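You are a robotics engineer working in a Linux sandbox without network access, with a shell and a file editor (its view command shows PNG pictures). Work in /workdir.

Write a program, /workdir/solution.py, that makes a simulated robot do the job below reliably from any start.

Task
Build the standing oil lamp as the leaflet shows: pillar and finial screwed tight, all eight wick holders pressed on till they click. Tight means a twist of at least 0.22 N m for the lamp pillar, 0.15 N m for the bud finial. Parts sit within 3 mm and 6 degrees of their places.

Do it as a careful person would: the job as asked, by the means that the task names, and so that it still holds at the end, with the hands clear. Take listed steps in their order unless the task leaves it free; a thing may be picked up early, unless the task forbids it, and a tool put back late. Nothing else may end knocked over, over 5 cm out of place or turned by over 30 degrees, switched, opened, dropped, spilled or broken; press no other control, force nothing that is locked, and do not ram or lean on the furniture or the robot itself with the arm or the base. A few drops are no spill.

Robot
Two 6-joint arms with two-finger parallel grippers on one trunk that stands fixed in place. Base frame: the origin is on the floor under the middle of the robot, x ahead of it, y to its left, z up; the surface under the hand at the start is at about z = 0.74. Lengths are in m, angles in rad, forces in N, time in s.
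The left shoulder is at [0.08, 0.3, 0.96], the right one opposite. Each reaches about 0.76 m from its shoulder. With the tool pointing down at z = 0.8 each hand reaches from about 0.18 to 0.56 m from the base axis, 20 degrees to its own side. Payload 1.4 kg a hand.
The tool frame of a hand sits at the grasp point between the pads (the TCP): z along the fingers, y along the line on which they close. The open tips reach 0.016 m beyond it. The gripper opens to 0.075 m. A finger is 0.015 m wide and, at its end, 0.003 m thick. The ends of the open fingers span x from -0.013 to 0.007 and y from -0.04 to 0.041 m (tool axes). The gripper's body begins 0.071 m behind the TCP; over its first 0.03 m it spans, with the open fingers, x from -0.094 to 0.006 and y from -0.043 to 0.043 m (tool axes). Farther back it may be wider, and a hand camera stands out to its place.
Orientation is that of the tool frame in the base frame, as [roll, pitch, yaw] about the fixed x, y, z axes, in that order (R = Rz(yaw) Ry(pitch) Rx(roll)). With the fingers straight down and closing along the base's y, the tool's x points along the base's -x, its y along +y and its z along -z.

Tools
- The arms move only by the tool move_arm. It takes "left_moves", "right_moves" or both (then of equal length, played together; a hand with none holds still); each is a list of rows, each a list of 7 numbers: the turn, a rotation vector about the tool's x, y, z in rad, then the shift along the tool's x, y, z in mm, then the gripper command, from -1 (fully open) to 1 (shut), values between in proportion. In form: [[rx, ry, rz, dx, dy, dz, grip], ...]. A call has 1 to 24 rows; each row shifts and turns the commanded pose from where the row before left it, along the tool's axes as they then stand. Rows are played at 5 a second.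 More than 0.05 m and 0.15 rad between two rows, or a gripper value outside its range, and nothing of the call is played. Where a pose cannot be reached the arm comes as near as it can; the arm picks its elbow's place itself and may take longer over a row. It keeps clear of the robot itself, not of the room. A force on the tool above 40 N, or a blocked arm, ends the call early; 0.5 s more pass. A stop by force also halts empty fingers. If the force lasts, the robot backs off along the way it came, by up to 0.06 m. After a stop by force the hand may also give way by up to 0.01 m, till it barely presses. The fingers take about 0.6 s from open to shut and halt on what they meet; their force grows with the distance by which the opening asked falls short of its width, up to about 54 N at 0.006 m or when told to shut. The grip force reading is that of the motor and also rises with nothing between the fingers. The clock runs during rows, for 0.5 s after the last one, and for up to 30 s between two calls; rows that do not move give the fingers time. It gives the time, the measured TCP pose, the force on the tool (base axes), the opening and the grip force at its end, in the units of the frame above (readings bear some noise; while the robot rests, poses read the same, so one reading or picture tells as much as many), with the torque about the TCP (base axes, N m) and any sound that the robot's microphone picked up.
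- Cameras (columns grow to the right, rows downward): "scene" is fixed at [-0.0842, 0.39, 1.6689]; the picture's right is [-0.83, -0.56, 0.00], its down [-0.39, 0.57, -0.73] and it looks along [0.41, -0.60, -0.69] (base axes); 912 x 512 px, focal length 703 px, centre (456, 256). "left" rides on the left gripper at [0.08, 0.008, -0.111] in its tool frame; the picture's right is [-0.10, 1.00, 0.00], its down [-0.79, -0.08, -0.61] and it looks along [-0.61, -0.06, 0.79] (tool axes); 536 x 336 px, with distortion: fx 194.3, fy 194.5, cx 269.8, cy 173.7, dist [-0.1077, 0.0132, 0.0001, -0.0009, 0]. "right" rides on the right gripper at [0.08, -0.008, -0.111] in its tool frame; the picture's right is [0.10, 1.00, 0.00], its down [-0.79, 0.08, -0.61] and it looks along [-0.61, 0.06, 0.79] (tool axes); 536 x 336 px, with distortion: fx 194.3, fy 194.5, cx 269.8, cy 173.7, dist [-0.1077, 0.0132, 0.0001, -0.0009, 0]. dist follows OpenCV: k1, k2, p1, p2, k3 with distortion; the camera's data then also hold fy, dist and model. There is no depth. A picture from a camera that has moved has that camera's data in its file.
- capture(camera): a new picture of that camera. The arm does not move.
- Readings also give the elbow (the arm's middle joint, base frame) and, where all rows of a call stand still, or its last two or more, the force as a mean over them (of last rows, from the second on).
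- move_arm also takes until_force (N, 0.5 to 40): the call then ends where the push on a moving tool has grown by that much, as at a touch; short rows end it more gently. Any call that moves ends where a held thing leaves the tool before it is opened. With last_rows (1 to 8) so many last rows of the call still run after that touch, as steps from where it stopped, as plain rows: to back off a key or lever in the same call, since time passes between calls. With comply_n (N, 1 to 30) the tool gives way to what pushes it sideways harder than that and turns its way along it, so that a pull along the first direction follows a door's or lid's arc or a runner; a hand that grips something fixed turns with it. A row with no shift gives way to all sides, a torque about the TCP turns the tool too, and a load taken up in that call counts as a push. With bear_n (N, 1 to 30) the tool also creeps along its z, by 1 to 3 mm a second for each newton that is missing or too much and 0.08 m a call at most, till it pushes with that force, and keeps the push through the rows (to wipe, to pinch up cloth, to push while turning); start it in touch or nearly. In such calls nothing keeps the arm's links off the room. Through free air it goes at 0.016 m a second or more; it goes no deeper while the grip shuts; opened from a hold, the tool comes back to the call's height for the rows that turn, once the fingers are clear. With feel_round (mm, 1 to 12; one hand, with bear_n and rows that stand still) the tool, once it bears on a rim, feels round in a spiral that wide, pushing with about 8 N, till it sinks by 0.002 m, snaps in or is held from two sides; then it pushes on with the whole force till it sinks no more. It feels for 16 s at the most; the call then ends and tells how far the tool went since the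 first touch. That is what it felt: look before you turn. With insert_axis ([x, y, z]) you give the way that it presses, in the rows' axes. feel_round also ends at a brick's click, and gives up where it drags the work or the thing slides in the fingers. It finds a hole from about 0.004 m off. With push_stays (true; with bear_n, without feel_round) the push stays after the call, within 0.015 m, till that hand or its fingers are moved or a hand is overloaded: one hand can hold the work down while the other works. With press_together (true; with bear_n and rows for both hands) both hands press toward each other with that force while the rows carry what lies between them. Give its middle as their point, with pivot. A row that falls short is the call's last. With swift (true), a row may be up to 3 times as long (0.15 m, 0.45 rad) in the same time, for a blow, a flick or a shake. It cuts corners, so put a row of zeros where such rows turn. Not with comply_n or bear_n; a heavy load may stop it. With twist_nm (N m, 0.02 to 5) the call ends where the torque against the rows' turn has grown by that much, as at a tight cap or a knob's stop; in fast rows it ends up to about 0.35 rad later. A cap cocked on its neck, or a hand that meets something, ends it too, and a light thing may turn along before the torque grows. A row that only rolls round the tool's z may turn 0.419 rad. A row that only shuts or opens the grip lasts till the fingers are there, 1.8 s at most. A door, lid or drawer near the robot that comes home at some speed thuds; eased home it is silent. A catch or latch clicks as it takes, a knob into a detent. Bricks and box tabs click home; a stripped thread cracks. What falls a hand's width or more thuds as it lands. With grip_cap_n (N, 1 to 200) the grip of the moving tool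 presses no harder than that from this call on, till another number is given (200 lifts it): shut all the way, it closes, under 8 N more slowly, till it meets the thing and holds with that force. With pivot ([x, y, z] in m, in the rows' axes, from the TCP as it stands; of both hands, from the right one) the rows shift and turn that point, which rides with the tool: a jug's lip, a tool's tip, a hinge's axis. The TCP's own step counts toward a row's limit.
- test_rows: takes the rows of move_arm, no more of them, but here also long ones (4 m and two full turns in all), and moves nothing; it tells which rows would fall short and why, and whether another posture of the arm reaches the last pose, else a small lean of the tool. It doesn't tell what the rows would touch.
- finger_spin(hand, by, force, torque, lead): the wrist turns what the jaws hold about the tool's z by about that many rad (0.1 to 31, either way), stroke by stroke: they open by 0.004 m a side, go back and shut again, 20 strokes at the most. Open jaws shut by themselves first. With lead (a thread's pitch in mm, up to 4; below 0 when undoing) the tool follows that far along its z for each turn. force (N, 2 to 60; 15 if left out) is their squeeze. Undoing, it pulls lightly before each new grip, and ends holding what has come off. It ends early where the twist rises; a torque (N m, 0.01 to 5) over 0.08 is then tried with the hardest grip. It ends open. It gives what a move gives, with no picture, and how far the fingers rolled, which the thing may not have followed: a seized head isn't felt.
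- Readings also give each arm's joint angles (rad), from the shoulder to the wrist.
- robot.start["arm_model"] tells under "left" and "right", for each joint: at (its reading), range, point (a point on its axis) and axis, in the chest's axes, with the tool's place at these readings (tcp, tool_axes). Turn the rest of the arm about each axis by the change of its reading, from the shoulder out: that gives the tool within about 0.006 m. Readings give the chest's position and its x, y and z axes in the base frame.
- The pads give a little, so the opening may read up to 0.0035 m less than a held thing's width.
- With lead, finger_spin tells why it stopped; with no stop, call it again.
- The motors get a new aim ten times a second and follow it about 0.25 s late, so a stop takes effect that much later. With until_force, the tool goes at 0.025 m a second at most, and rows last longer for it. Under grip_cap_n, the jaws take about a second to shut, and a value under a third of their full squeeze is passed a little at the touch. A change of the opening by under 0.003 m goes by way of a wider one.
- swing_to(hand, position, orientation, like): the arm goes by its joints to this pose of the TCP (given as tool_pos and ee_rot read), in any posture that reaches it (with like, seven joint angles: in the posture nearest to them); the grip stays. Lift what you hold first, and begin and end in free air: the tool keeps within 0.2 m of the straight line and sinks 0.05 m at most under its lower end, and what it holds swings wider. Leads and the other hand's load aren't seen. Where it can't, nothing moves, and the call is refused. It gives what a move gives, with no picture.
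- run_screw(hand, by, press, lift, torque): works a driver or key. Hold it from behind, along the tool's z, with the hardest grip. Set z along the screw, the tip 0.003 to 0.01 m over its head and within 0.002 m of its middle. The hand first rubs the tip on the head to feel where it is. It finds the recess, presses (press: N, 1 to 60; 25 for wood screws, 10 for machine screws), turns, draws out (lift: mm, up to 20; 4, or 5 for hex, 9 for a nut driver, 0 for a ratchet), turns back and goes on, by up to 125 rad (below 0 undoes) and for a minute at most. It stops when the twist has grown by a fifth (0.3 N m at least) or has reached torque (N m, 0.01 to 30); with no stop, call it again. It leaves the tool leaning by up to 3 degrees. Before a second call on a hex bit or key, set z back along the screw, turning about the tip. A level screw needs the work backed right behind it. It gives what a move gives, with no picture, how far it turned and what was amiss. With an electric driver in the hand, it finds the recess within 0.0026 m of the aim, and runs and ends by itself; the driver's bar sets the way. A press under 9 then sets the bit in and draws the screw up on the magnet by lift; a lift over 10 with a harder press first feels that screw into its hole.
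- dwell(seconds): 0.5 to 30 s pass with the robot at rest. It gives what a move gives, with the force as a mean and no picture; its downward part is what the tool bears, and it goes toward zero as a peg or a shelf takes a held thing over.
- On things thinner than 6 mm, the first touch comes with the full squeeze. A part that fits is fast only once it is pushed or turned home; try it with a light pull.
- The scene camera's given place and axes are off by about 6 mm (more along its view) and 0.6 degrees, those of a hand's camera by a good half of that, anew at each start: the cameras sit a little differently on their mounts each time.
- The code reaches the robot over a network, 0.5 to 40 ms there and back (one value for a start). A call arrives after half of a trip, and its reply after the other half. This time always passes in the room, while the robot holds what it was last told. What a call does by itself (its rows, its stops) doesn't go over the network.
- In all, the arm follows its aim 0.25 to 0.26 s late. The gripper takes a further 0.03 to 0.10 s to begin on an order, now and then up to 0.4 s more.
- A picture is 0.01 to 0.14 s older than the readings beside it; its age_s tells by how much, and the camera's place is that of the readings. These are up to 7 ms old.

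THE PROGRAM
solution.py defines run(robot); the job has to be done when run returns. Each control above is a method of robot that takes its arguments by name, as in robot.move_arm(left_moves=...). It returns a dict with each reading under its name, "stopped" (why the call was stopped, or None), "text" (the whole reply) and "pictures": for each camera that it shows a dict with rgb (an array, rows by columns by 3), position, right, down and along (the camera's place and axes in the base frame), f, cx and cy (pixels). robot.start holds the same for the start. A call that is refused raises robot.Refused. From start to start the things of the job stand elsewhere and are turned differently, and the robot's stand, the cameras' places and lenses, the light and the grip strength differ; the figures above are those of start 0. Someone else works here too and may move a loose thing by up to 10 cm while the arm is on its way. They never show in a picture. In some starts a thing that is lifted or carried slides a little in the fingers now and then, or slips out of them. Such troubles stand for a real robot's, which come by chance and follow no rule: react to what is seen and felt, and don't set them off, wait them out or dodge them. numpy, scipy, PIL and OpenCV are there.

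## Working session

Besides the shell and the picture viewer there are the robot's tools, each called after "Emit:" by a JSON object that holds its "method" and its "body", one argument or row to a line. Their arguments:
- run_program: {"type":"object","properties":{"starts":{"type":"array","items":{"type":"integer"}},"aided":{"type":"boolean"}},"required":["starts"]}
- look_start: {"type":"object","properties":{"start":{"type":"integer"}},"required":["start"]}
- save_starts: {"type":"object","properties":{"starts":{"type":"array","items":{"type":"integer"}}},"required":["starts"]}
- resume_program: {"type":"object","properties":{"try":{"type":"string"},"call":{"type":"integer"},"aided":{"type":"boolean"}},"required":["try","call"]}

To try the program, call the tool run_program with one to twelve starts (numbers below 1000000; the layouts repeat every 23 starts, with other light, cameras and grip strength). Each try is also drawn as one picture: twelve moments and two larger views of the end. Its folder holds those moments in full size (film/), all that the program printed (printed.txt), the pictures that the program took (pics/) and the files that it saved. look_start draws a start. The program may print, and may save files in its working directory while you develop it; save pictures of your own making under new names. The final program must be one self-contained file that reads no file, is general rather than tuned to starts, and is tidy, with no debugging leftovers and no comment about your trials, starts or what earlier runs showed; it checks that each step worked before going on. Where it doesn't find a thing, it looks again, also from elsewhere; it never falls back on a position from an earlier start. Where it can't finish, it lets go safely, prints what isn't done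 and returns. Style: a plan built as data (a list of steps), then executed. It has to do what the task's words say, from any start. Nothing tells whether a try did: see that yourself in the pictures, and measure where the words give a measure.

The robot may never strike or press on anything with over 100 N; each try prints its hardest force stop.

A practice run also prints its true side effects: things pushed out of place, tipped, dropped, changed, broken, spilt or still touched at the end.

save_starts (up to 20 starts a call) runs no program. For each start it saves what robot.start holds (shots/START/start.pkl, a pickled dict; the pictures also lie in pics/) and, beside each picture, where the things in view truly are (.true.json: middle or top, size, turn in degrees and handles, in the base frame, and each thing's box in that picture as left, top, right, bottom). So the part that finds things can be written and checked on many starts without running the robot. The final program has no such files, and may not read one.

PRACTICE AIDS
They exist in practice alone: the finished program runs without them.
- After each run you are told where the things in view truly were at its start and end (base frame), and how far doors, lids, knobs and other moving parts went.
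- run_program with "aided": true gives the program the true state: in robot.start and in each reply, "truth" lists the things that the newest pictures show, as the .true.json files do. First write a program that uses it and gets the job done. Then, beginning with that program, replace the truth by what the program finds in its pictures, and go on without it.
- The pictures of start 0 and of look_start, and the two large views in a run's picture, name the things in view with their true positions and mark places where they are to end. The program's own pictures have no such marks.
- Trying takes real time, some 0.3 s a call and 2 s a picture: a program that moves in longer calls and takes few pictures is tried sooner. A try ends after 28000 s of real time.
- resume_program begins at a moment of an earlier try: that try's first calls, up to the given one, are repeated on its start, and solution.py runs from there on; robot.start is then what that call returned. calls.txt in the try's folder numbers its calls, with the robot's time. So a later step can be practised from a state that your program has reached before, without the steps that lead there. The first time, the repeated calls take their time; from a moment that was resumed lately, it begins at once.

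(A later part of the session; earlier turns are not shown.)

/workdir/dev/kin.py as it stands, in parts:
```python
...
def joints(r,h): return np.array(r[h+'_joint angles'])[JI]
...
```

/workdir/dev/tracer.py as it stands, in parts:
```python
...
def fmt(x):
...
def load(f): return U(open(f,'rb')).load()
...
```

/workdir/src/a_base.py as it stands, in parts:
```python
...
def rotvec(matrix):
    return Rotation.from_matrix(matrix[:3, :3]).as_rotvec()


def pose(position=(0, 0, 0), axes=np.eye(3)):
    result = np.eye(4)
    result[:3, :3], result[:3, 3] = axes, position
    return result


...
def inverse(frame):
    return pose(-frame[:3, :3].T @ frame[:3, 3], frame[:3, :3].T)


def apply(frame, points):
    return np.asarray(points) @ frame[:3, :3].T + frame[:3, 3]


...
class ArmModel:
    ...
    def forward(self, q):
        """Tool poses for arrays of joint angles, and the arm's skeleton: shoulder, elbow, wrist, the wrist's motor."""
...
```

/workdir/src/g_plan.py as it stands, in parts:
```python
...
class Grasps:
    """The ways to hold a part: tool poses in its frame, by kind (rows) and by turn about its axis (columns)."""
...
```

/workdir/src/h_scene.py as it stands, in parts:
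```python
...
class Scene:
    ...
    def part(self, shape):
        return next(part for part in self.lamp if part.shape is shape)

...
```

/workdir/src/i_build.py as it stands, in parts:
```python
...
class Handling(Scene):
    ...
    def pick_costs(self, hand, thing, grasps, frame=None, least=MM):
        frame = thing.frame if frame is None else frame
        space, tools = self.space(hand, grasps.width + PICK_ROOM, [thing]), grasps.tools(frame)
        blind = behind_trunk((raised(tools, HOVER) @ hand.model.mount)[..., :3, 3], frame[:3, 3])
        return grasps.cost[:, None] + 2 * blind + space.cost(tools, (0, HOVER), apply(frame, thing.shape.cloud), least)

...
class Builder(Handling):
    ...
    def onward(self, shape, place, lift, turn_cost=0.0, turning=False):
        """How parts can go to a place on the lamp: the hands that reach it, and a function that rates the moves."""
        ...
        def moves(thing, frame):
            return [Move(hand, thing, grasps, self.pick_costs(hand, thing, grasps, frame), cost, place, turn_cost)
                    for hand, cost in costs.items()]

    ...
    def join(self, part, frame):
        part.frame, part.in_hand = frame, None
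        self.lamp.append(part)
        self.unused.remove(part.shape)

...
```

```bash
cd /workdir; cat > dev/drift.py <<'E'
import sys; sys.path.insert(0,'/workdir/dev')
from tracer import *
import glob
for run in sys.argv[1:]:
    k,n,b=load('runs/%s/ck1.pkl'%run)
    side={int(l.split()[0]):l.split()[1] for l in open('runs/%s/moves.txt'%run)}
    d=np.array([l.split() for l in open('runs/%s/joints.txt'%run)],float)
    d=d[d[:,1]>0]
    for h in b.hands:
        m=h.model; e=d[[side.get(int(x))==h.side[0] for x in d[:,0]]]
        e=e[abs(e[:,20:23]).sum(1)==0]
        aim=e[:,2:8]*DEG; q=aim+e[:,8:14]*DEG-e[:,14:20]*DEG
        A,Q=m.forward(aim)[0],m.forward(q)[0]
        dp=(Q-A)[:,:3,3]*1e3; dr=np.array([rotvec(x@inverse(y)) for x,y in zip(Q,A)])/DEG
        out=[]
        for a in range(0,int(d[-1,0]),250):
            s=(e[:,0]>=a)&(e[:,0]<a+250)
            if s.sum()>2: out.append('%d:%s%s'%(a,np.median(dp[s],0),np.median(dr[s],0)))
        print(run,h.side,' '.join(out))
E
OMP_NUM_THREADS=1 python3 dev/drift.py 024_start1 024_start2 024_start7 024_start19 024_start13
```

```text
024_start1 right 0:[-1.1 -0.6 -0.5][-0.2  0.3  0. ] 250:[-2.6 -0.9  0.5][-0.3  0.2 -0.2] 500:[-1.2 -3.2  1.5][-0.3  0.4 -0.3] 750:[-1.1 -2.8  2.2][-0.1  0.3 -0.4] 1000:[-1.4 -2.4  2.4][-0.   0.3 -0.4] 1250:[-0.9 -3.2  1.4][ 0.   0.2 -0.5] 1500:[-0.  -3.   2.5][ 0.2  0.2 -0.4] 1750:[-1.8 -2.9  4.6][-0.   0.1 -0.4] 2000:[-1.6 -2.5  5.5][ 0.1  0.3 -0.3] 2250:[ 0.2 -2.7  6.8][ 0.1  0.3 -0.4] 2500:[ 0.6 -1.7  7.8][ 0.1  0.1 -0.6] 2750:[ 1.7 -1.3  7.9][ 0.1  0.2 -0.3]
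024_start1 left 0:[ 0.1  0.1 -0.2][ 0.   0.  -0.2] 500:[-0.3  0.8 -1. ][0.3 0.1 0. ] 750:[ 0.7  1.3 -1.4][0.1 0.1 0.1] 1000:[ 0.5 -0.3 -0.5][-0. -0.  0.] 1750:[ 0.3 -0.3 -0.4][ 0.1  0.1 -0.2] 2250:[-0.4  0.9  0.2][-0.   0.  -0.1]
024_start2 right 0:[-0.8  0.8  0.2][-0.1  0.1  0.1] 250:[-1.7  0.4 -0.9][-0.2  0.2  0.2] 500:[-3.5  1.9 -2.5][-0.1  0.1  0.1] 750:[-3.   0.8 -1.6][-0.1  0.   0.1] 1000:[-3.2  0.5 -2.8][0.  0.1 0.2] 1250:[-4.2 -0.3 -1.3][-0.   0.2  0.3] 1500:[-4.7  0.  -1.1][0.1 0.1 0.2]
024_start2 left 0:[-0.3 -0.3 -0.5][0.  0.1 0.2] 1250:[-0.8 -0.6  0.1][ 0.1 -0.   0.2] 1500:[ 0.1 -0.6  1.5][-0.  -0.2 -0. ]
024_start7 right 0:[-0.1  0.1 -0.8][ 0.   0.1 -0.2] 250:[-0.1  0.  -0.5][ 0.1  0.1 -0.1] 500:[-0.3  0.1 -0.7][-0.1  0.1 -0. ] 750:[-0.6 -0.4 -0.5][-0.1  0.2  0.1] 1000:[ 0.1  0.  -0.4][-0.2  0.1 -0.3] 1250:[ 0.4 -1.9 -0.8][-0.4  0.2  0. ] 1500:[ 0.1 -2.  -0.6][-0.2  0.1  0. ]
024_start7 left 0:[-0.7  0.4 -0.5][-0.   0.1 -0.3] 250:[ 0.6  0.6 -1.6][-0.   0.2 -0.2] 500:[ 0.  -0.1 -2.1][ 0. -0.  0.] 750:[-8.2  7.3 27.2][ 0.8  4.9 -0.6] 1000:[-3.2  0.7  1.1][ 0.3  0.7 -0.6] 1250:[-1.6 -1.   1. ][-0.1  0.1 -0.2] 1500:[-1.9  0.2  1.6][-0.2  0.2 -0.1]
024_start19 right 0:[-0.4 -0.1 -0.5][0.1 0.1 0.1] 250:[-0.2 -2.7 -1.3][-0.1  0.2  0.1] 500:[ 0.6 -0.2 -0.3][0.  0.1 0.1] 1000:[-0.5 -2.4 -0.5][ 0.1  0.1 -0.1] 1250:[-1.4 -1.9  0.1][ 0.1  0.1 -0.1] 1500:[-2.1 -1.8  0.4][ 0.2  0.1 -0.1] 1750:[-1.9 -1.7 -0.7][ 0.2  0.2 -0.1] 2000:[-0.8 -2.1  0.4][ 0.   0.2 -0.1]
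024_start19 left 0:[-0.6  0.1 -0.3][0.  0.2 0.1] 250:[-1.  -1.  -1.1][0.3 0.  0.2] 500:[-0.8  1.3 -2. ][ 0.3 -0.   0.2] 1000:[-1.1 -0.2 -2.8][-0.1 -0.1  0.1] 1250:[ 0.   0.9 -1.9][ 0.1 -0.3  0.2] 1500:[-0.   1.3 -2.4][ 0.2 -0.3  0.2] 1750:[-0.7  0.9 -1.1][ 0.3 -0.3 -0. ] 2000:[ 0.2  1.2 -1.3][ 0.2 -0.4 -0. ]
024_start13 right 0:[-1.   0.3  0.6][-0.   0.1 -0.1] 250:[0.4 0.5 0.7][-0.   0.  -0.1] 750:[-0.9 -0.8  0.4][-0.2  0.2 -0. ] 1000:[-0.8 -0.7 -0.2][-0.   0.1  0. ] 1250:[-0.2 -1.6  2.1][ 0.1 -0.   0.1] 1500:[ 0.4 -2.6  0.1][-0.   0.1  0.3] 1750:[ 0.4 -2.2 -0.4][0.1 0.  0.3]
024_start13 left 0:[-0.3 -0.1  0.6][0.  0.1 0. ] 250:[-1.1 -0.2 -0.2][ 0.1  0.2 -0.1] 500:[-1.1 -0.5 -0.5][0.  0.1 0.2] 750:[ 0.1 -0.3  0.3][-0.2 -0.1  0.4] 1000:[-0.8 -1.2 -1.7][-0.  -0.2  0.6] 1250:[ 0.8 -0.9 -2.4][ 0.3 -0.3  0.7] 1500:[-2.1 -1.  -2.1][ 0.1 -0.3  0.7] 1750:[-3.  -0.7 -3.2][-0.  -0.3  0.7]
```

```bash
cd /workdir; awk '$1>=680 && $1<=910' runs/024_start4/log.txt | grep -vE "look\(|travel\(" | cut -c1-200 | head -70
```

```text
 680 1209  fit foot@[ 478.5 -325.2  740. ]/0 8 [v678 v680] share 0.65 d [-0.5  1.6 -0. ] r [-0.  0. -0.]
 680 1209  fit five-b@[ 477.8 -324.9  883.9]/-24 3 [v678 v680] share 0.66 d [-0.7  0.2 -0.1] r [-0.  -0.  -0.2]
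 680 1210  fit wick h@[ 508.6 -291.8  888.2]/156 1 [v678 v680] share 0.51 d [-0.  -0.   0.2] r [-0.  0.  0.]
 680 1210 ===== 8 press holder 3 on the five-beaked dish
 680 1210 fetch(wick h . [R])
 680 1211  next_move([wick h@[ 278.5 -421.5  740. ]/0 wick h@[ 290.7 -463.3  740. ]/0 wick h@[ 364.5 -303.5  752. ]/0 wick h@[ 286.8 -496.   740. ]/0 ..] . [R]) -> [Move(R wick h@[ 278.5 -421.5  740. 
 680 1211  inspect(R wick h@[ 278.5 -421.5  740. ]/0)
 684 1218   fit wick h@[ 279.  -421.6  740.2]/-0 1 [v682 v684] share 0.49 d [ 0.5 -0.1  0.2] r [ 0.  0. -0.]
 684 1219  next_move([wick h@[ 279.  -421.6  740.2]/-0 wick h@[ 290.7 -463.3  740. ]/0 wick h@[ 364.5 -303.5  752. ]/0 wick h@[ 286.8 -496.   740. ]/0 ..] . [R]) -> [Move(R wick h@[ 279.  -421.6  740.
 684 1219  pick(Move(R wick h@[ 279.  -421.6  740.2]/-0 c11.8 tilt48))
 688 1221    settle(T[ 277.7 -409.5  806.6]/t48 0.002) -> None miss [ 0.3  0.1 -0.2 -0.2  0.6 -0. ]
 690 1222   fit wick h@[ 278.4 -421.6  740.1]/-0 1 [v690] share 0.22 d [-0.6  0.  -0.1] r [-0. -0. -0.]
 690 1223 TROUBLE the wick holder is not where it was
 690 1223 let_go()
 693 1225 survey()
 739 1278  follow_lamp(.)
 739 1278   fit foot@[ 478.3 -326.2  740. ]/0 8 [v704 v700 v702 v696] share 0.64 d [-1.8  0.6 -0. ] r [ 0. -0. -0.]
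 739 1279   fit five-b@[ 478.6 -326.   882.7]/-24 3 [v704 v700 v702 v696] share 0.72 d [ 0.3  0.2 -1.3] r [-0.  -0.   0.2]
 739 1286 fetch(wick h . [R])
 739 1287  next_move([wick h@[ 279.  -421.5  740. ]/0 wick h@[ 290. -462.  740.]/0 wick h@[ 365.  -303.5  752. ]/0 wick h@[ 286.8 -496.   740. ]/0 ..] . [R]) -> [Move(R wick h@[ 279.  -421.5  740. ]/0
 739 1287  inspect(R wick h@[ 279.  -421.5  740. ]/0)
 743 1296   fit wick h@[ 277.5 -420.   740.2]/-0 1 [v741 v743] share 0.52 d [-1.5  1.5  0.2] r [-0. -0. -0.]
 743 1297  next_move([wick h@[ 277.5 -420.   740.2]/-0 wick h@[ 290. -462.  740.]/0 wick h@[ 365.  -303.5  752. ]/0 wick h@[ 286.8 -496.   740. ]/0 ..] . [R]) -> [Move(R wick h@[ 277.5 -420.   740.2]/
 743 1297  pick(Move(R wick h@[ 277.5 -420.   740.2]/-0 c11.6 tilt48))
 746 1301    settle(T[ 278.8 -407.9  806.5]/t48 0.002) -> None miss [ 0.5  0.  -0.1  0.3  1.1  1.8]
 748 1302   fit wick h@[ 276.7 -419.9  740. ]/0 1 [v748] share 0.76 d [-0.9  0.1 -0.2] r [-0.  0.  0.]
 750 1303   settle(T[ 277.6 -411.   793. ]/t48 0.0015) -> None miss [ 0.5  0.4 -0.3 -0.7  0.6  0. ]
 757 1306   lower(T[ 277.6 -411.   769. ]/t48 0) -> 0.0001086 miss [ 0.5  0.2 -0.3  0.5  0.1 -0.1] F[0.7, 0.5, 0.4] 
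 758 1307   shut() -> None gap 0.0
 759 1307 TROUBLE the fingers did not close on the part
 759 1307 let_go()
 762 1310 survey()
 807 1362  follow_lamp(.)
 807 1363   fit foot@[ 477.9 -326.1  740. ]/0 8 [v773 v777 v769 v771] share 0.64 d [-0.4  0.1 -0. ] r [-0. -0. -0.]
 807 1364   fit five-b@[ 478.1 -325.7  883. ]/-24 3 [v773 v777 v769 v771] share 0.72 d [ 0.1  0.3 -1. ] r [-0.  -0.  -0.4]
 852 1432  follow_lamp(.)
 852 1432   fit foot@[ 478.6 -326.2  740. ]/0 8 [v813 v817 v827 v815] share 0.64 d [-0.9 -0.1 -0. ] r [-0.  0.  0.]
 852 1433   fit five-b@[ 477.8 -326.1  883.6]/-23 3 [v813 v817 v827 v815] share 0.66 d [-0.8  0.1 -0.4] r [0.  0.  0.8]
 897 1505  follow_lamp(.)
 897 1506   fit foot@[ 478.3 -326.2  740. ]/0 8 [v862 v858 v860 v854] share 0.65 d [-0.4 -0.  -0. ] r [ 0. -0. -0.]
 897 1508   fit five-b@[ 478.3 -326.   882.9]/-24 3 [v862 v858 v860 v854] share 0.72 d [ 0.   0.2 -1.1] r [-0.  -0.  -0.3]
 897 1516 fetch(wick h . [R])
 897 1517  next_move([wick h@[ 274.8 -458.   740. ]/0 wick h@[ 289.5 -462.8  740. ]/0 wick h@[ 365.  -303.5  752. ]/0 wick h@[ 286.  -495.2  740. ]/0 ..] . [R]) -> [Move(R wick h@[ 274.8 -458.   740. 
 897 1517  inspect(R wick h@[ 274.8 -458.   740. ]/0)
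 901 1529   fit wick h@[ 273.7 -456.6  740. ]/0 1 [v899 v901] share 0.44 d [-1.   1.4 -0. ] r [0. 0. 0.]
 901 1530  next_move([wick h@[ 273.7 -456.6  740. ]/0 wick h@[ 289.5 -462.8  740. ]/0 wick h@[ 365.  -303.5  752. ]/0 wick h@[ 286.  -495.2  740. ]/0 ..] . [R]) -> [Move(R wick h@[ 273.7 -456.6  740. 
 901 1530  pick(Move(R wick h@[ 273.7 -456.6  740. ]/0 c10.9 tilt50))
 905 1536    settle(T[ 273.7 -465.4  810. ]/t50 0.002) -> None miss [ 0.4  0.  -0.   0.1  1.2  1. ]
 907 1538   fit wick h@[ 273.8 -456.6  740.2]/0 1 [v907] share 0.24 d [0.1 0.  0.2] r [-0.  0.  0.]
 907 1538 TROUBLE the wick holder is not where it was
```

```bash
cd /workdir; cat dev/ovs.py; ls runs/024_start4/ov | grep jpg | sort -n | awk -F. '$1>675' | tr '\n' ' '
```

```text
import sys; sys.path.insert(0,'/workdir/dev')
from tracer import *
from crop import virt
def tile(run,n,name,half=.085,size=420,draw=True,pre=False):
    v,before,after,truth=load(f'/workdir/runs/{run}/ov/{n}.pkl'); v.rgb=np.float32(v.rgb)
    T=[Thing(s,f) for s,f,h in (before if pre else after)]
    c=[t for t in T if t.shape.name.startswith(name)]; c=min(c,key=lambda t:length(t.middle-v.eye)).middle
    z=unit(c-v.eye); x=unit(np.cross(z,UP)); y=np.cross(z,x); d=length(c-v.eye); k=2*half/size
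    g=(np.arange(size)-size/2+.5)*k; im=np.uint8(sample(v.rgb,v.project(c+g[None,:,None]*x+g[:,None,None]*y)))[...,::-1].copy()
    for t in T if draw else ():
        if length(t.middle-c)>.2: continue
        p=apply(t.frame,t.shape.outline(v,t.frame)[0]); dep=f_find.depth_image(v,[o for o in T if o is not t])
        p=p[sample(dep,v.project(p))>length(p-v.eye)-.007]-v.eye; p=p*(d/(p@z))[:,None]
        for a,b in np.int32(np.c_[p@x,p@y]/k+size/2):
            if 0<=a<size and 0<=b<size: im[b,a]=(255,0,0)
    cv2.putText(im,str(n),(3,14),0,.5,(255,255,255)); return im
if __name__=='__main__':
    run,name,half=sys.argv[1],sys.argv[2],float(sys.argv[3]); ims=[tile(run,n,name,half) for n in sys.argv[4:]]
    while len(ims)%3: ims.append(0*ims[0])
    cv2.imwrite('/workdir/view/t.png',np.vstack([np.hstack(ims[i:i+3]) for i in range(0,len(ims),3)]))
676.jpg 678.jpg 680.jpg 682.jpg 684.jpg 690.jpg 696.jpg 700.jpg 702.jpg 704.jpg 741.jpg 743.jpg 748.jpg 769.jpg 771.jpg 773.jpg 777.jpg 813.jpg 815.jpg 817.jpg 827.jpg 854.jpg 858.jpg 860.jpg 862.jpg 899.jpg 901.jpg 907.jpg 
```

```bash
cd /workdir; python3 -c "
import cv2,numpy as np
ims=[cv2.resize(cv2.imread('runs/024_start4/ov/%d.jpg'%n),None,fx=.7,fy=.7,interpolation=cv2.INTER_AREA) for n in (684,690,748,907)]
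cv2.imwrite('view/t.png',np.vstack([np.hstack(ims[:2]),np.hstack(ims[2:])]))"; grep -E "^ *(750|75[1-9]) " runs/024_start4/moves.txt | cut -c1-130
```

```text
750 r 2 [ 290.  -403.5  797.4] F [-2.1, -0.8, 1.3] T [-0.03, 0.0, 0.01] g23.3  
751 r 2 [ 289.1 -404.   792.6] F [-0.1, -1.4, 0.7] T [-0.04, 0.01, 0.0] g23.3  
752 r 2 [ 289.3 -403.6  787.2] F [-0.5, 0.2, 1.0] T [-0.02, -0.01, 0.03] g23.3  
753 r 2 [ 288.  -403.7  781.9] F [-0.4, 0.1, 1.9] T [-0.05, 0.0, 0.05] g23.3  
754 r 2 [ 288.3 -403.5  777.1] F [0.4, -0.2, 0.3] T [0.02, 0.04, 0.02] g23.3  
755 r 2 [ 290.5 -402.9  776. ] F [-1.8, -1.0, 1.5] T [-0.04, 0.04, 0.03] g23.3  
756 r 2 [ 288.6 -402.7  773.2] F [-0.1, -0.9, 0.7] T [-0.03, 0.09, 0.01] g23.3  
757 r 2 [ 288.4 -403.1  773.2] F [0.7, 0.5, 0.4] T [-0.05, 0.0, 0.04] g23.3  
758 r 3 [ 289.2 -403.2  773.3] F [-0.3, -0.3, 0.2] T [-0.06, -0.01, -0.02] g0.0  
759 r 2 [ 290.4 -402.9  773.1] F [-1.6, -0.9, 0.7] T [-0.02, -0.03, -0.01] g24.1  
```

View /workdir/view/t.png

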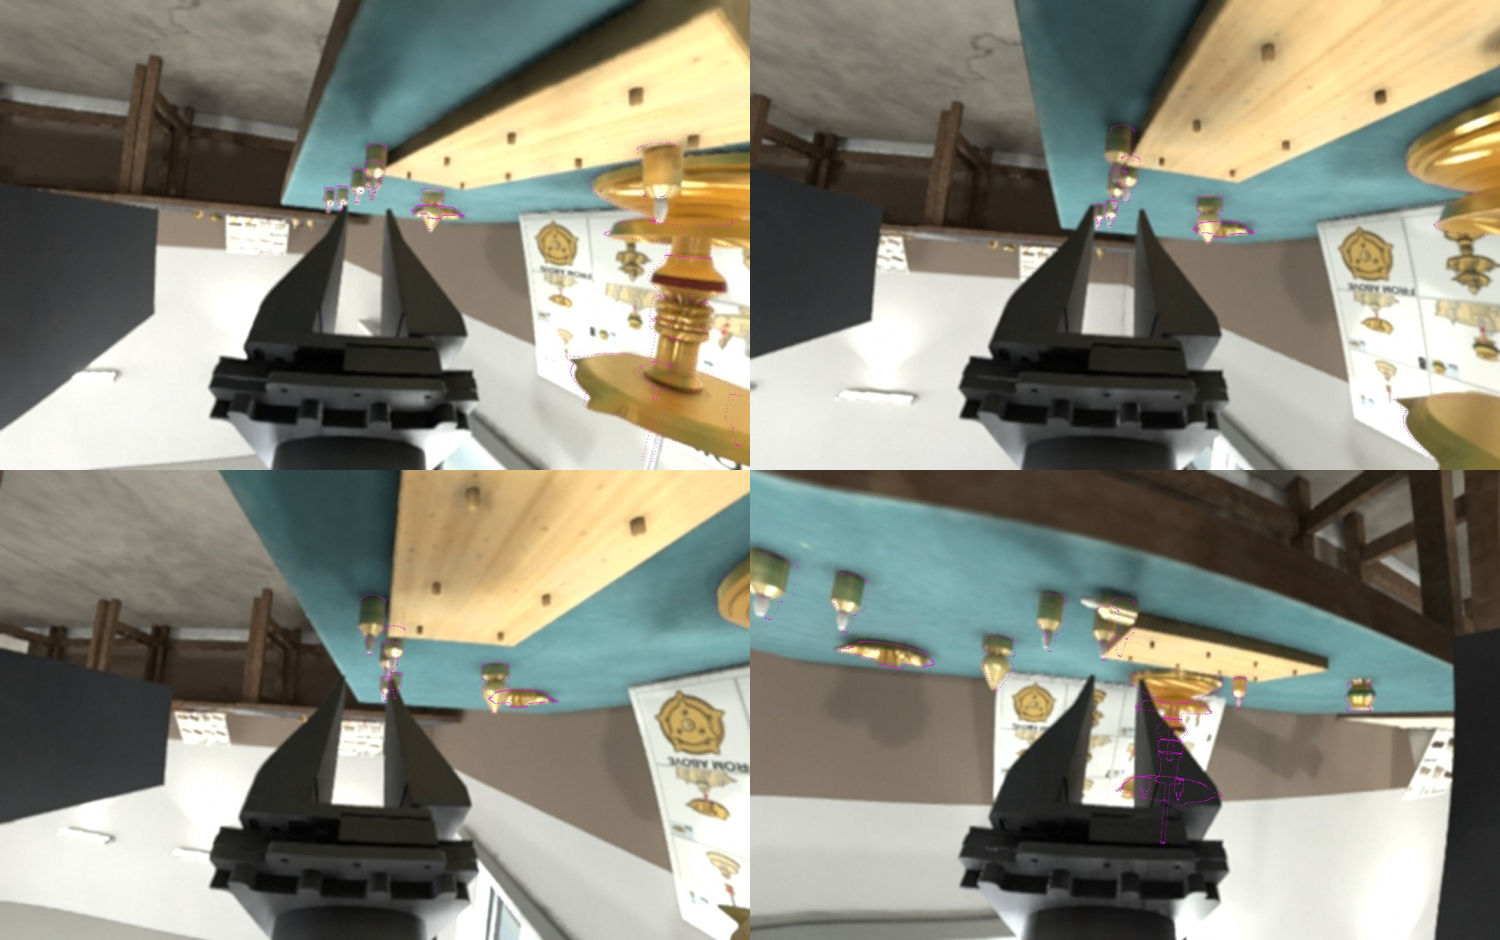

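```bash
cd /workdir; cat > /tmp/a.py <<'E'
import sys; sys.path.insert(0,'/workdir/dev')
from tracer import *
k,n,b=load('runs/024_start4/ck8.pkl')
R_=b.hands[0]
for t in b.loose:
    if t.shape is HOLDER:
        g=Grasps(HOLDER); c=b.pick_costs(R_,t,g)
        print(fmt(t),np.round(c.min(1),1)[:22], np.round(c.min(1)[22:].min(),1))
dish=b.part(FIVE_DISH)
for pin in FIVE_DISH.pins:
    moves,costs=b.onward(HOLDER,pose(apply(dish.frame,pin)),0.024)
    print(apply(dish.frame,pin)*1e3,[(h.side,np.round(c.min(1)[:22],1)) for h,c in costs.items()])
print(R_.model.limits/DEG, R_.model.errors[:6]/DEG)
E
OMP_NUM_THREADS=1 python3 /tmp/a.py; grep -E "next_move" runs/024_start4/log.txt | sed 's/next_move(.*) -> //' | cut -c1-120 | tail -12
```

```text
wick h@[ 282.  -640.5  740. ]/0 [2.7 2.2 1.8 1.4 1.1 0.8 0.8 0.8 0.9 1.  1.1 1.3 1.5 1.8 2.1 2.3 inf inf inf inf inf inf] 4.2
wick h@[ 286.8 -496.   740. ]/0 [2.7 2.2 1.8 1.3 1.  0.8 0.8 0.8 0.8 1.  1.1 1.3 1.5 1.7 1.9 2.4 inf inf inf inf inf inf] 4.1
wick h@[ 290.7 -463.3  740. ]/0 [4.2 3.5 2.7 2.  1.5 1.2 1.2 1.2 1.3 1.4 1.6 1.7 2.  2.4 2.8 4.8 inf inf inf inf inf inf] 4.2
wick h@[ 294.7 -609.8  740. ]/0 [3.4 2.8 2.1 1.5 1.1 0.9 0.9 0.9 1.  1.  1.1 1.3 1.4 1.5 1.7 2.  inf inf inf inf inf inf] 4.0
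wick h@[ 364.5 -303.5  752. ]/0 [3.8 3.4 3.1 2.5 2.3 1.8 1.9 2.  2.1 2.3 2.2 2.3 2.5 2.6 2.7 2.8 3.3 inf inf inf inf inf] 4.2
wick h@[ 278.5 -421.5  740. ]/0 [inf inf inf inf inf inf inf inf inf inf inf inf inf inf inf inf inf inf inf inf inf inf] 7.5
[ 519.6 -343.5  888. ] [('right', array([3.9, 3.5, 3.4, 3.5, 3.3, 3.4, 3.4, 2.3, 2.1, 2.1, 2.4, 2.7, 3.1, 2.9, 2.9, 2.6, 2.6, 2.4, 2.4, 2.3, 2.5, 2.4]))]
[ 508.6 -291.8  888. ] [('right', array([3.8, 3.4, 3. , 3.1, 2.7, 2.8, 2.8, 2.2, 2.1, 2.1, 2.4, 2.4, 2.6, 2.6, 2.6, 2.6, 2.4, 2.4, 2.4, 2.4, 2.5, 2.4])), ('left', array([inf, inf, inf, inf, inf, inf, inf, inf, inf, inf, inf, inf, inf, inf, inf, inf, inf, inf, inf, 4.8, 3.1, 3.6]))]
[ 456.  -286.2  888. ] [('right', array([4.5, 3.7, 2.9, 2.8, 2.9, 2.5, 1.6, 1.4, 1.5, 1.7, 1.5, 1.7, 1.7, 1.7, 1.7, 1.7, 1.6, 1.5, 1.7, 2.2, 2.6, 2.8])), ('left', array([inf, inf, inf, inf, inf, inf, inf, inf, inf, inf, inf, inf, inf, inf, inf, inf, inf, 2.7, 1.9, 2.2, 2.7, 3.7]))]
[ 434.4 -334.5  888. ] [('right', array([3.4, 3. , 2.9, 2.9, 2.5, 2.5, 1.5, 1.4, 1.5, 1.6, 1.5, 1.7, 1.7, 1.7, 1.7, 1.6, 1.7, 1.7, 1.7, 2.2, 2.7, 3.6])), ('left', array([inf, inf, inf, inf, inf, inf, inf, inf, inf, inf, inf, inf, inf, inf, inf, inf, inf, inf, inf, 3.4, 3. , 3.9]))]
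[ 473.7 -369.9  888. ] [('right', array([4.4, 3.4, 3.1, 2.7, 2.3, 2.3, 1.7, 1.7, 1.9, 1.9, 2.2, 1.9, 1.9, 2. , 1.9, 1.7, 1.7, 2. , 2. , 2.3, 2.5, 2.4]))]
[[-148.  173.]
 [ -88.  118.]
 [   2.  175.]
 [ -88.   88.]
 [   2.  178.]
 [-118.  118.]] [-1.9  0.5  0.2  2.  -0.2  1. ]
 509  975  [Move(R five-b@[ 467.2 -134.5  740. ]/0 c2.0 tilt25) True] 
 514  985  [Move(R five-b@[ 467.4 -134.7  739.9]/3 c2.0 tilt25) True] 
 581 1060  [Move(R wick h@[ 256.8 -318.5  740. ]/0 c2.8 tilt20) True] 
 586 1068  [Move(R wick h@[ 258.4 -319.3  740.1]/-0 c2.8 tilt20) True] 
 629 1135  [Move(R wick h@[ 248.8 -362.5  740. ]/0 c2.7 tilt15) True] 
 633 1146  [Move(R wick h@[ 248.7 -362.5  740. ]/-0 c2.7 tilt15) True] 
 680 1211  [Move(R wick h@[ 278.5 -421.5  740. ]/0 c11.9 tilt52) False] 
 684 1219  [Move(R wick h@[ 279.  -421.6  740.2]/-0 c11.8 tilt48) False] 
 739 1287  [Move(R wick h@[ 279.  -421.5  740. ]/0 c11.8 tilt50) False] 
 743 1297  [Move(R wick h@[ 277.5 -420.   740.2]/-0 c11.6 tilt48) False] 
 897 1517  [Move(R wick h@[ 274.8 -458.   740. ]/0 c11.1 tilt48) False] 
 901 1530  [Move(R wick h@[ 273.7 -456.6  740. ]/0 c10.9 tilt50) False] 
```

```bash
cd /workdir; f(){ awk -v a=$2 -v b=$3 '$1>=a && $1<=b' runs/024_start$1/log.txt | grep -E "=====|TROUBLE|next_move|pick\(|put_down|shut|!!|turn_dish" | sed 's/next_move(.*) -> //' | cut -c1-130; }; echo "## 2"; f 2 551 853; f 2 1169 1540; echo "## 7"; f 7 568 1600
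```

```text
## 2
 551 1033 ===== 6 press holder 1 on the five-beaked dish
 551 1034  [Move(R wick h@[ 220. -152.  740.]/0 c2.6 tilt15) True] 
 556 1041  [Move(R wick h@[ 219.  -152.4  740.2]/0 c2.6 tilt15) True] 
 556 1041  pick(Move(R wick h@[ 219.  -152.4  740.2]/0 c2.6 tilt15))
 572 1051   shut() -> None gap 12.3
 845 1381  !! None snap
 853 1394 ===== 7 press holder 2 on the five-beaked dish
 853 1395  [Move(R wick h@[ 248.8 -182.   740. ]/0 c2.7 tilt20) True] 
1169 1823 ===== 13 press holder 1 on the three-beaked dish
1169 1849  [Move(R wick h@[ 313.8 -450.   746.8]/-100 c10.2 tilt60) False] 
1173 1892  [Move(R wick h@[ 312.4 -449.7  747. ]/-88 c10.0 tilt55) False] 
1173 1892  pick(Move(R wick h@[ 312.4 -449.7  747. ]/-88 c10.0 tilt55))
1190 1918   shut() -> None gap 12.7
1192 1920  put_down(R T[ 300.  -560.   741.2]/t10)
1214 1946  [Move(R wick h@[ 299.6 -560.5  740. ]/12 c2.6 tilt20) True] 
1219 1952  [Move(R wick h@[ 301.3 -559.8  740.2]/12 c2.5 tilt20) True] 
1219 1952  pick(Move(R wick h@[ 301.3 -559.8  740.2]/12 c2.5 tilt20))
1235 1966   shut() -> None gap 12.8
1263 2024  !! None snap
1267 2030 ===== 14 press holder 2 on the three-beaked dish
1267 2031  [Move(L wick h@[ 202.8 -389.3  740. ]/0 c13.3 tilt54) False] 
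1273 2042  [Move(R wick h@[ 203. -390.  740.]/-0 c10.0 tilt5) True] 
1279 2057  [Move(L wick h@[ 202.2 -389.5  740.1]/0 c13.3 tilt54) False] 
1285 2071  [Move(R wick h@[ 202.7 -390.2  740.1]/0 c10.4 tilt5) True] 
1291 2086  [Move(L wick h@[ 202.  -389.6  740.1]/0 c13.3 tilt54) False] 
1297 2100  [Move(R wick h@[ 203.  -389.5  740.1]/0 c9.9 tilt5) True] 
1304 2117  [Move(L wick h@[ 202.1 -389.4  740.1]/0 c13.3 tilt54) False] 
1310 2131  [Move(R wick h@[ 203.  -389.9  740.1]/0 c10.0 tilt5) True] 
1316 2144 TROUBLE the wick holder cannot be brought within reach
1404 2284  [Move(R wick h@[ 202.8 -390.   740. ]/0 c10.4 tilt5) True] 
1408 2295  [Move(L wick h@[ 202.3 -389.5  740. ]/0 c13.3 tilt54) False] 
1414 2307  [Move(R wick h@[ 202.7 -389.9  740. ]/-0 c10.5 tilt5) True] 
1420 2317  [Move(L wick h@[ 202.3 -389.5  740. ]/-0 c13.3 tilt54) False] 
1426 2327  [Move(R wick h@[ 202.6 -390.2  740. ]/0 c10.6 tilt5) True] 
1432 2338  [Move(L wick h@[ 202.3 -389.4  740. ]/0 c13.3 tilt54) False] 
1438 2348  [Move(R wick h@[ 202.9 -389.8  740. ]/0 c10.2 tilt5) True] 
1444 2360  [Move(L wick h@[ 202.2 -389.5  740. ]/0 c13.3 tilt54) False] 
1450 2371 TROUBLE the wick holder cannot be brought within reach
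1495 2451  [Move(L wick h@[ 202. -390.  740.]/0 c13.3 tilt54) False] 
1500 2463  [Move(R wick h@[ 202.8 -390.1  740. ]/0 c10.6 tilt5) True] 
1507 2476  [Move(L wick h@[ 202.3 -389.5  740. ]/0 c13.2 tilt54) False] 
1513 2486  [Move(R wick h@[ 203.  -389.6  740. ]/0 c10.2 tilt5) True] 
1519 2497  [Move(L wick h@[ 202.4 -389.5  740. ]/0 c13.2 tilt54) False] 
1525 2507  [Move(R wick h@[ 202.7 -390.4  740. ]/0 c9.9 tilt5) True] 
1532 2518  [Move(R wick h@[ 202.5 -389.4  740. ]/0 c11.1 tilt5) True] 
1532 2518  pick(Move(R wick h@[ 202.5 -389.4  740. ]/0 c11.1 tilt5))
1538 2524 TROUBLE right hand out of reach, approached as far as the arm can
## 7
 568 1089 ===== 5 slide the five-beaked dish on
 568 1090  [Move(L five-b@[400.  296.8 740. ]/7 c2.0 tilt25) True] 
 572 1099  [Move(L five-b@[400.3 295.6 740.1]/9 c2.0 tilt25) True] 
 572 1099  pick(Move(L five-b@[400.3 295.6 740.1]/9 c2.0 tilt25))
 587 1113   shut() -> None gap 24.4
 590 1119   !! stopped in row 1 (left hand): the held thing left the tool; the commanded pose is now the measured one None
 590 1119 TROUBLE the five-beaked dish slipped out of the fingers
 637 1197  [Move(L five-b@[398.  299.5 740. ]/14 c2.0 tilt25) True] 
 642 1211  [Move(L five-b@[398.1 297.4 739.8]/12 c2.0 tilt25) True] 
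 642 1211  pick(Move(L five-b@[398.1 297.4 739.8]/12 c2.0 tilt25))
 656 1223   shut() -> None gap 24.2
 709 1279 ===== 6 press holder 1 on the five-beaked dish
 709 1279  [Move(L wick h@[252.  124.7 740. ]/0 c2.8 tilt20) True] 
 714 1287  [Move(L wick h@[251.7 123.5 740.2]/0 c2.7 tilt20) True] 
 714 1287  pick(Move(L wick h@[251.7 123.5 740.2]/0 c2.7 tilt20))
 732 1298   shut() -> None gap 12.7
 769 1354 TROUBLE left hand out of reach, approached as far as the arm can
 769 1355  put_down(L T[260.  540.  740.3]/t0)
 882 1499  [Move(L wick h@[312.  392.5 740. ]/0 c2.8 tilt20) True] 
 886 1512  [Move(L wick h@[312.4 392.  740.1]/-0 c2.8 tilt20) True] 
 886 1512  pick(Move(L wick h@[312.4 392.  740.1]/-0 c2.8 tilt20))
 913 1532   shut() -> None gap 12.8
 965 1634  !! None snap
 969 1640 TROUBLE the lamp is not where it was
1028 1722 ===== 7 press holder 2 on the five-beaked dish
1028 1723  [Move(L wick h@[338.8 208.7 740. ]/0 c2.8 tilt20) True] 
1032 1736  [Move(L wick h@[337.8 208.  740.2]/0 c2.7 tilt20) True] 
1032 1736  pick(Move(L wick h@[337.8 208.  740.2]/0 c2.7 tilt20))
1059 1758   shut() -> None gap 0.1
1060 1758 TROUBLE the fingers did not close on the part
1100 1804 TROUBLE left hand out of reach, approached as far as the arm can
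1146 1875  [Move(L wick h@[236.  535.2 740. ]/0 c2.8 tilt20) True] 
1150 1887  [Move(L wick h@[236.4 533.8 740.2]/-0 c2.8 tilt20) True] 
1150 1887  pick(Move(L wick h@[236.4 533.8 740.2]/-0 c2.8 tilt20))
1165 1899   shut() -> None gap 12.8
1215 1990  !! None snap
1219 1996 ===== 8 press holder 3 on the five-beaked dish
1219 1997  [Move(L wick h@[348.7 204.  740. ]/0 c2.9 tilt10) True] 
1223 2007  [Move(L wick h@[347.1 203.  740.3]/0 c2.8 tilt30) True] 
1223 2007  pick(Move(L wick h@[347.1 203.  740.3]/0 c2.8 tilt30))
1239 2020   shut() -> None gap 12.5
1333 2187  !! None snap
1337 2192 ===== 9 press holder 4 on the five-beaked dish
1337 2197  [Move(R wick h@[336.  141.2 740. ]/0 c9.6 tilt15) False] 
1344 2212  [Move(L wick h@[335.3 142.  740.2]/0 c7.2 tilt50) True] 
1351 2232  [Move(R wick h@[335.  140.6 740.2]/0 c9.0 tilt15) False] 
1358 2249  [Move(L wick h@[335.2 141.9 740.2]/0 c7.2 tilt50) True] 
1365 2272  [Move(R wick h@[334.9 140.9 740.3]/0 c8.9 tilt15) False] 
1372 2291  [Move(L wick h@[335.2 142.  740.3]/0 c7.1 tilt50) True] 
1379 2311  [Move(R wick h@[334.9 140.6 740.3]/0 c8.9 tilt15) False] 
1386 2326  [Move(L wick h@[335.3 142.  740.3]/0 c7.1 tilt50) True] 
1393 2339 TROUBLE the wick holder cannot be brought within reach
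1441 2424  [Move(R wick h@[336.8 141.2 740. ]/0 c9.7 tilt15) False] 
1446 2447  [Move(L wick h@[335.3 141.6 740.3]/0 c7.1 tilt50) True] 
1453 2468  [Move(R wick h@[334.8 140.8 740.4]/0 c8.9 tilt15) False] 
1460 2485  [Move(L wick h@[335.2 141.8 740.4]/0 c7.1 tilt50) True] 
1467 2503  [Move(R wick h@[335.1 141.  740.4]/0 c8.9 tilt15) False] 
1474 2517  [Move(L wick h@[335.2 141.7 740.5]/0 c7.1 tilt50) True] 
1481 2534  [Move(R wick h@[335.  141.  740.5]/0 c8.9 tilt15) False] 
1488 2549  [Move(L wick h@[335.2 141.8 740.4]/0 c7.1 tilt50) True] 
1495 2561 TROUBLE the wick holder cannot be brought within reach
1541 2633  [Move(R wick h@[336.8 141.2 740. ]/0 c9.7 tilt15) False] 
1546 2651  [Move(L wick h@[335.3 141.9 740.2]/0 c7.2 tilt50) True] 
1553 2674  [Move(R wick h@[334.9 140.8 740.2]/0 c9.0 tilt15) False] 
1560 2692  [Move(L wick h@[335.2 141.8 740.3]/0 c7.1 tilt50) True] 
1567 2711  [Move(R wick h@[335.  140.8 740.3]/0 c8.9 tilt15) False] 
1574 2727  [Move(L wick h@[335.2 141.7 740.5]/0 c7.1 tilt50) True] 
1581 2748  [Move(R wick h@[335.1 141.  740.4]/0 c8.9 tilt15) False] 
1588 2768  [Move(L wick h@[335.3 141.8 740.4]/0 c7.1 tilt50) True] 
1595 2782 TROUBLE the wick holder cannot be brought within reach
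```

```bash
cd /workdir; awk '$1>=732 && $1<=775' runs/024_start7/log.txt | grep -vE "  fit |look\(" | cut -c1-170 | head -40; awk '$1>=762 && $1<=775' runs/024_start7/joints.txt | awk '{printf "%s r%s q %.0f %.0f %.0f %.0f %.0f %.0f | err %s %s %s %s %s %s | lead %s %s %s\n",$1,$2,$3,$4,$5,$6,$7,$8,$15,$16,$17,$18,$19,$20,$21,$22,$23}'; awk '$1>=764 && $1<=775' runs/024_start7/moves.txt | cut -c1-140
```

```text
 732 1298   shut() -> None gap 12.7
 734 1300 approach(L T[557.1 192.1 908. ]/t0)
 737 1317  travel(. T[564.8 189.2 940.9]/t20) -> None miss [-0.2 -1.3  0.1  6.2 -1.6 10.1]
 738 1318 look_at_lamp(L) -> v738 off [-0.2 -0.1  0.3]
 743 1324  settle(T[553.3 192.4 952.8]/t20 0.002) -> None miss [ 0.1 -0.1 -0.1  0.5 -0.1 -1. ]
 744 1326 travel(. T[556.  192.9 937. ]/t20) -> None miss [ 0.1 -0.8 -0.2  2.7 -0.5 -0.3]
 745 1327 look_at_lamp(L) -> v745 off [-0.1 -0.  -0.1]
 750 1332 settle(T[557.3 194.5 932.9]/t20) -> None miss [-0.1 -0.6 -0.1  1.9 -0.8  1.8]
 763 1345  press(5.3) -> None [565.8 170.1 921.6] F[2.0, -0.6, 9.3]
 763 1345 lower(T[557.3 194.5 916.9]/t20 0.009) -> -0.004335 miss [ 0.1  0.3 -0.2 -0.7  1.1  4.3] F[2.0, -0.6, 9.3] 
 764 1347 press(9) -> None [565.6 170.  920.1] F[1.1, -0.4, 14.4]
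 765 1348 press(12) -> None [565.2 168.9 919.8] F[-5.6, 0.2, 9.4]
 766 1350 press(15) -> None [565.1 168.4 919.2] F[0.4, 0.6, 15.8]
 768 1353 look_at_lamp(L) -> v768 off [0.3 0.4 0.3]
 769 1354 TROUBLE left hand out of reach, approached as far as the arm can
 769 1354 let_go()
 769 1355  put_down(L T[260.  540.  740.3]/t0)
 769 1355   approach(L T[260.  540.  770.3]/t0)
 771 1364    travel(. T[258.6 538.9 796.3]/t6) -> None miss [  0.4  -5.4   0.7  29.7  -4.6 -24.1]
 773 1366   travel(. T[258.7 539.  796.3]/t6) -> None miss [  0.2  -5.3   0.7  28.6  -6.  -24.4]
762 r2 q 15 49 49 61 99 27 | err -0.022 0.128 -0.553 0.233 0.298 0.079 | lead 0.6 -0.1 3.7
763 r3 q 15 49 50 61 99 27 | err 0.033 0.643 -0.484 0.565 -0.051 0.331 | lead 0.6 -0.1 3.7
764 r3 q 15 49 50 60 99 27 | err 0.041 1.071 -0.494 0.9 -0.233 0.253 | lead 0.6 -0.1 3.7
765 r3 q 15 49 52 60 99 27 | err -0.074 0.987 -0.13 0.893 -0.354 0.362 | lead 0.6 -0.1 3.7
766 r2 q 15 49 52 59 99 27 | err -0.003 0.841 0.593 0.632 -0.369 -0.025 | lead 0.6 -0.1 3.7
767 r5 q 15 50 40 68 99 27 | err -0.224 0.75 -1.613 1.602 0.098 -0.621 | lead 0.6 -0.1 3.7
769 r3 q 14 62 18 79 97 27 | err 0.0 0.0 0.0 0.0 0.0 0.0 | lead 0.0 0.0 0.0
770 r2 q 14 56 27 74 97 27 | err 0.039 -1.53 1.593 -5.483 0.369 0.445 | lead 0.0 0.0 0.0
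771 r24 q -49 25 118 29 92 12 | err 2.346 3.354 2.373 -8.502 -4.217 2.987 | lead 0.0 0.0 0.0
772 r0 q -49 25 118 29 92 12 | err 2.346 3.354 2.373 -8.502 -4.217 2.987 | lead 0.0 0.0 0.0
773 r2 q -49 25 118 29 92 12 | err 2.331 3.121 2.69 -8.4 -4.2 3.035 | lead 0.0 0.0 0.0
774 r2 q -49 25 118 27 92 12 | err 2.234 3.307 2.498 -8.33 -3.814 3.066 | lead 0.0 0.0 0.0
775 r3 q -48 27 120 22 90 14 | err 2.485 3.951 1.603 -8.234 -4.02 4.689 | lead 15.9 -5.2 -15.9
764 l 3 [565.6 170.  920.1] F [1.1, -0.4, 14.4] T [0.14, 0.14, -0.03] g12.7  
765 l 3 [565.2 168.9 919.8] F [-5.6, 0.2, 9.4] T [0.07, 0.08, 0.0] g12.7  
766 l 2 [565.1 168.4 919.2] F [0.4, 0.6, 15.8] T [0.06, 0.17, 0.01] g12.7  
767 l 5 [565.7 170.1 947.9] F [-5.5, 2.9, -2.8] T [-0.06, -0.03, 0.0] g12.7  
769 l 3 [579.2 169.4 947.7] F [-0.7, 0.1, -0.7] T [-0.07, -0.29, 0.04] g12.7  
770 l 2 [560.8 173.1 947.2] F [3.5, -0.9, -1.0] T [-0.01, -0.02, 0.02] g12.7  
771 l 24 [243.4 549.2 823.6] F [-1.8, -2.0, -0.7] T [-0.01, 0.05, 0.02] g12.7  
773 l 2 [244.6 550.6 824.1] F [-1.8, -1.7, -0.2] T [0.02, 0.0, 0.02] g12.7  
774 l 2 [246.9 553.3 820.4] F [0.7, 0.7, 1.4] T [-0.01, 0.0, 0.01] g12.7  
775 l 3 [260.6 547.5 803.4] F [-0.3, 0.4, 1.4] T [-0.01, 0.03, -0.02] g12.7  
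```

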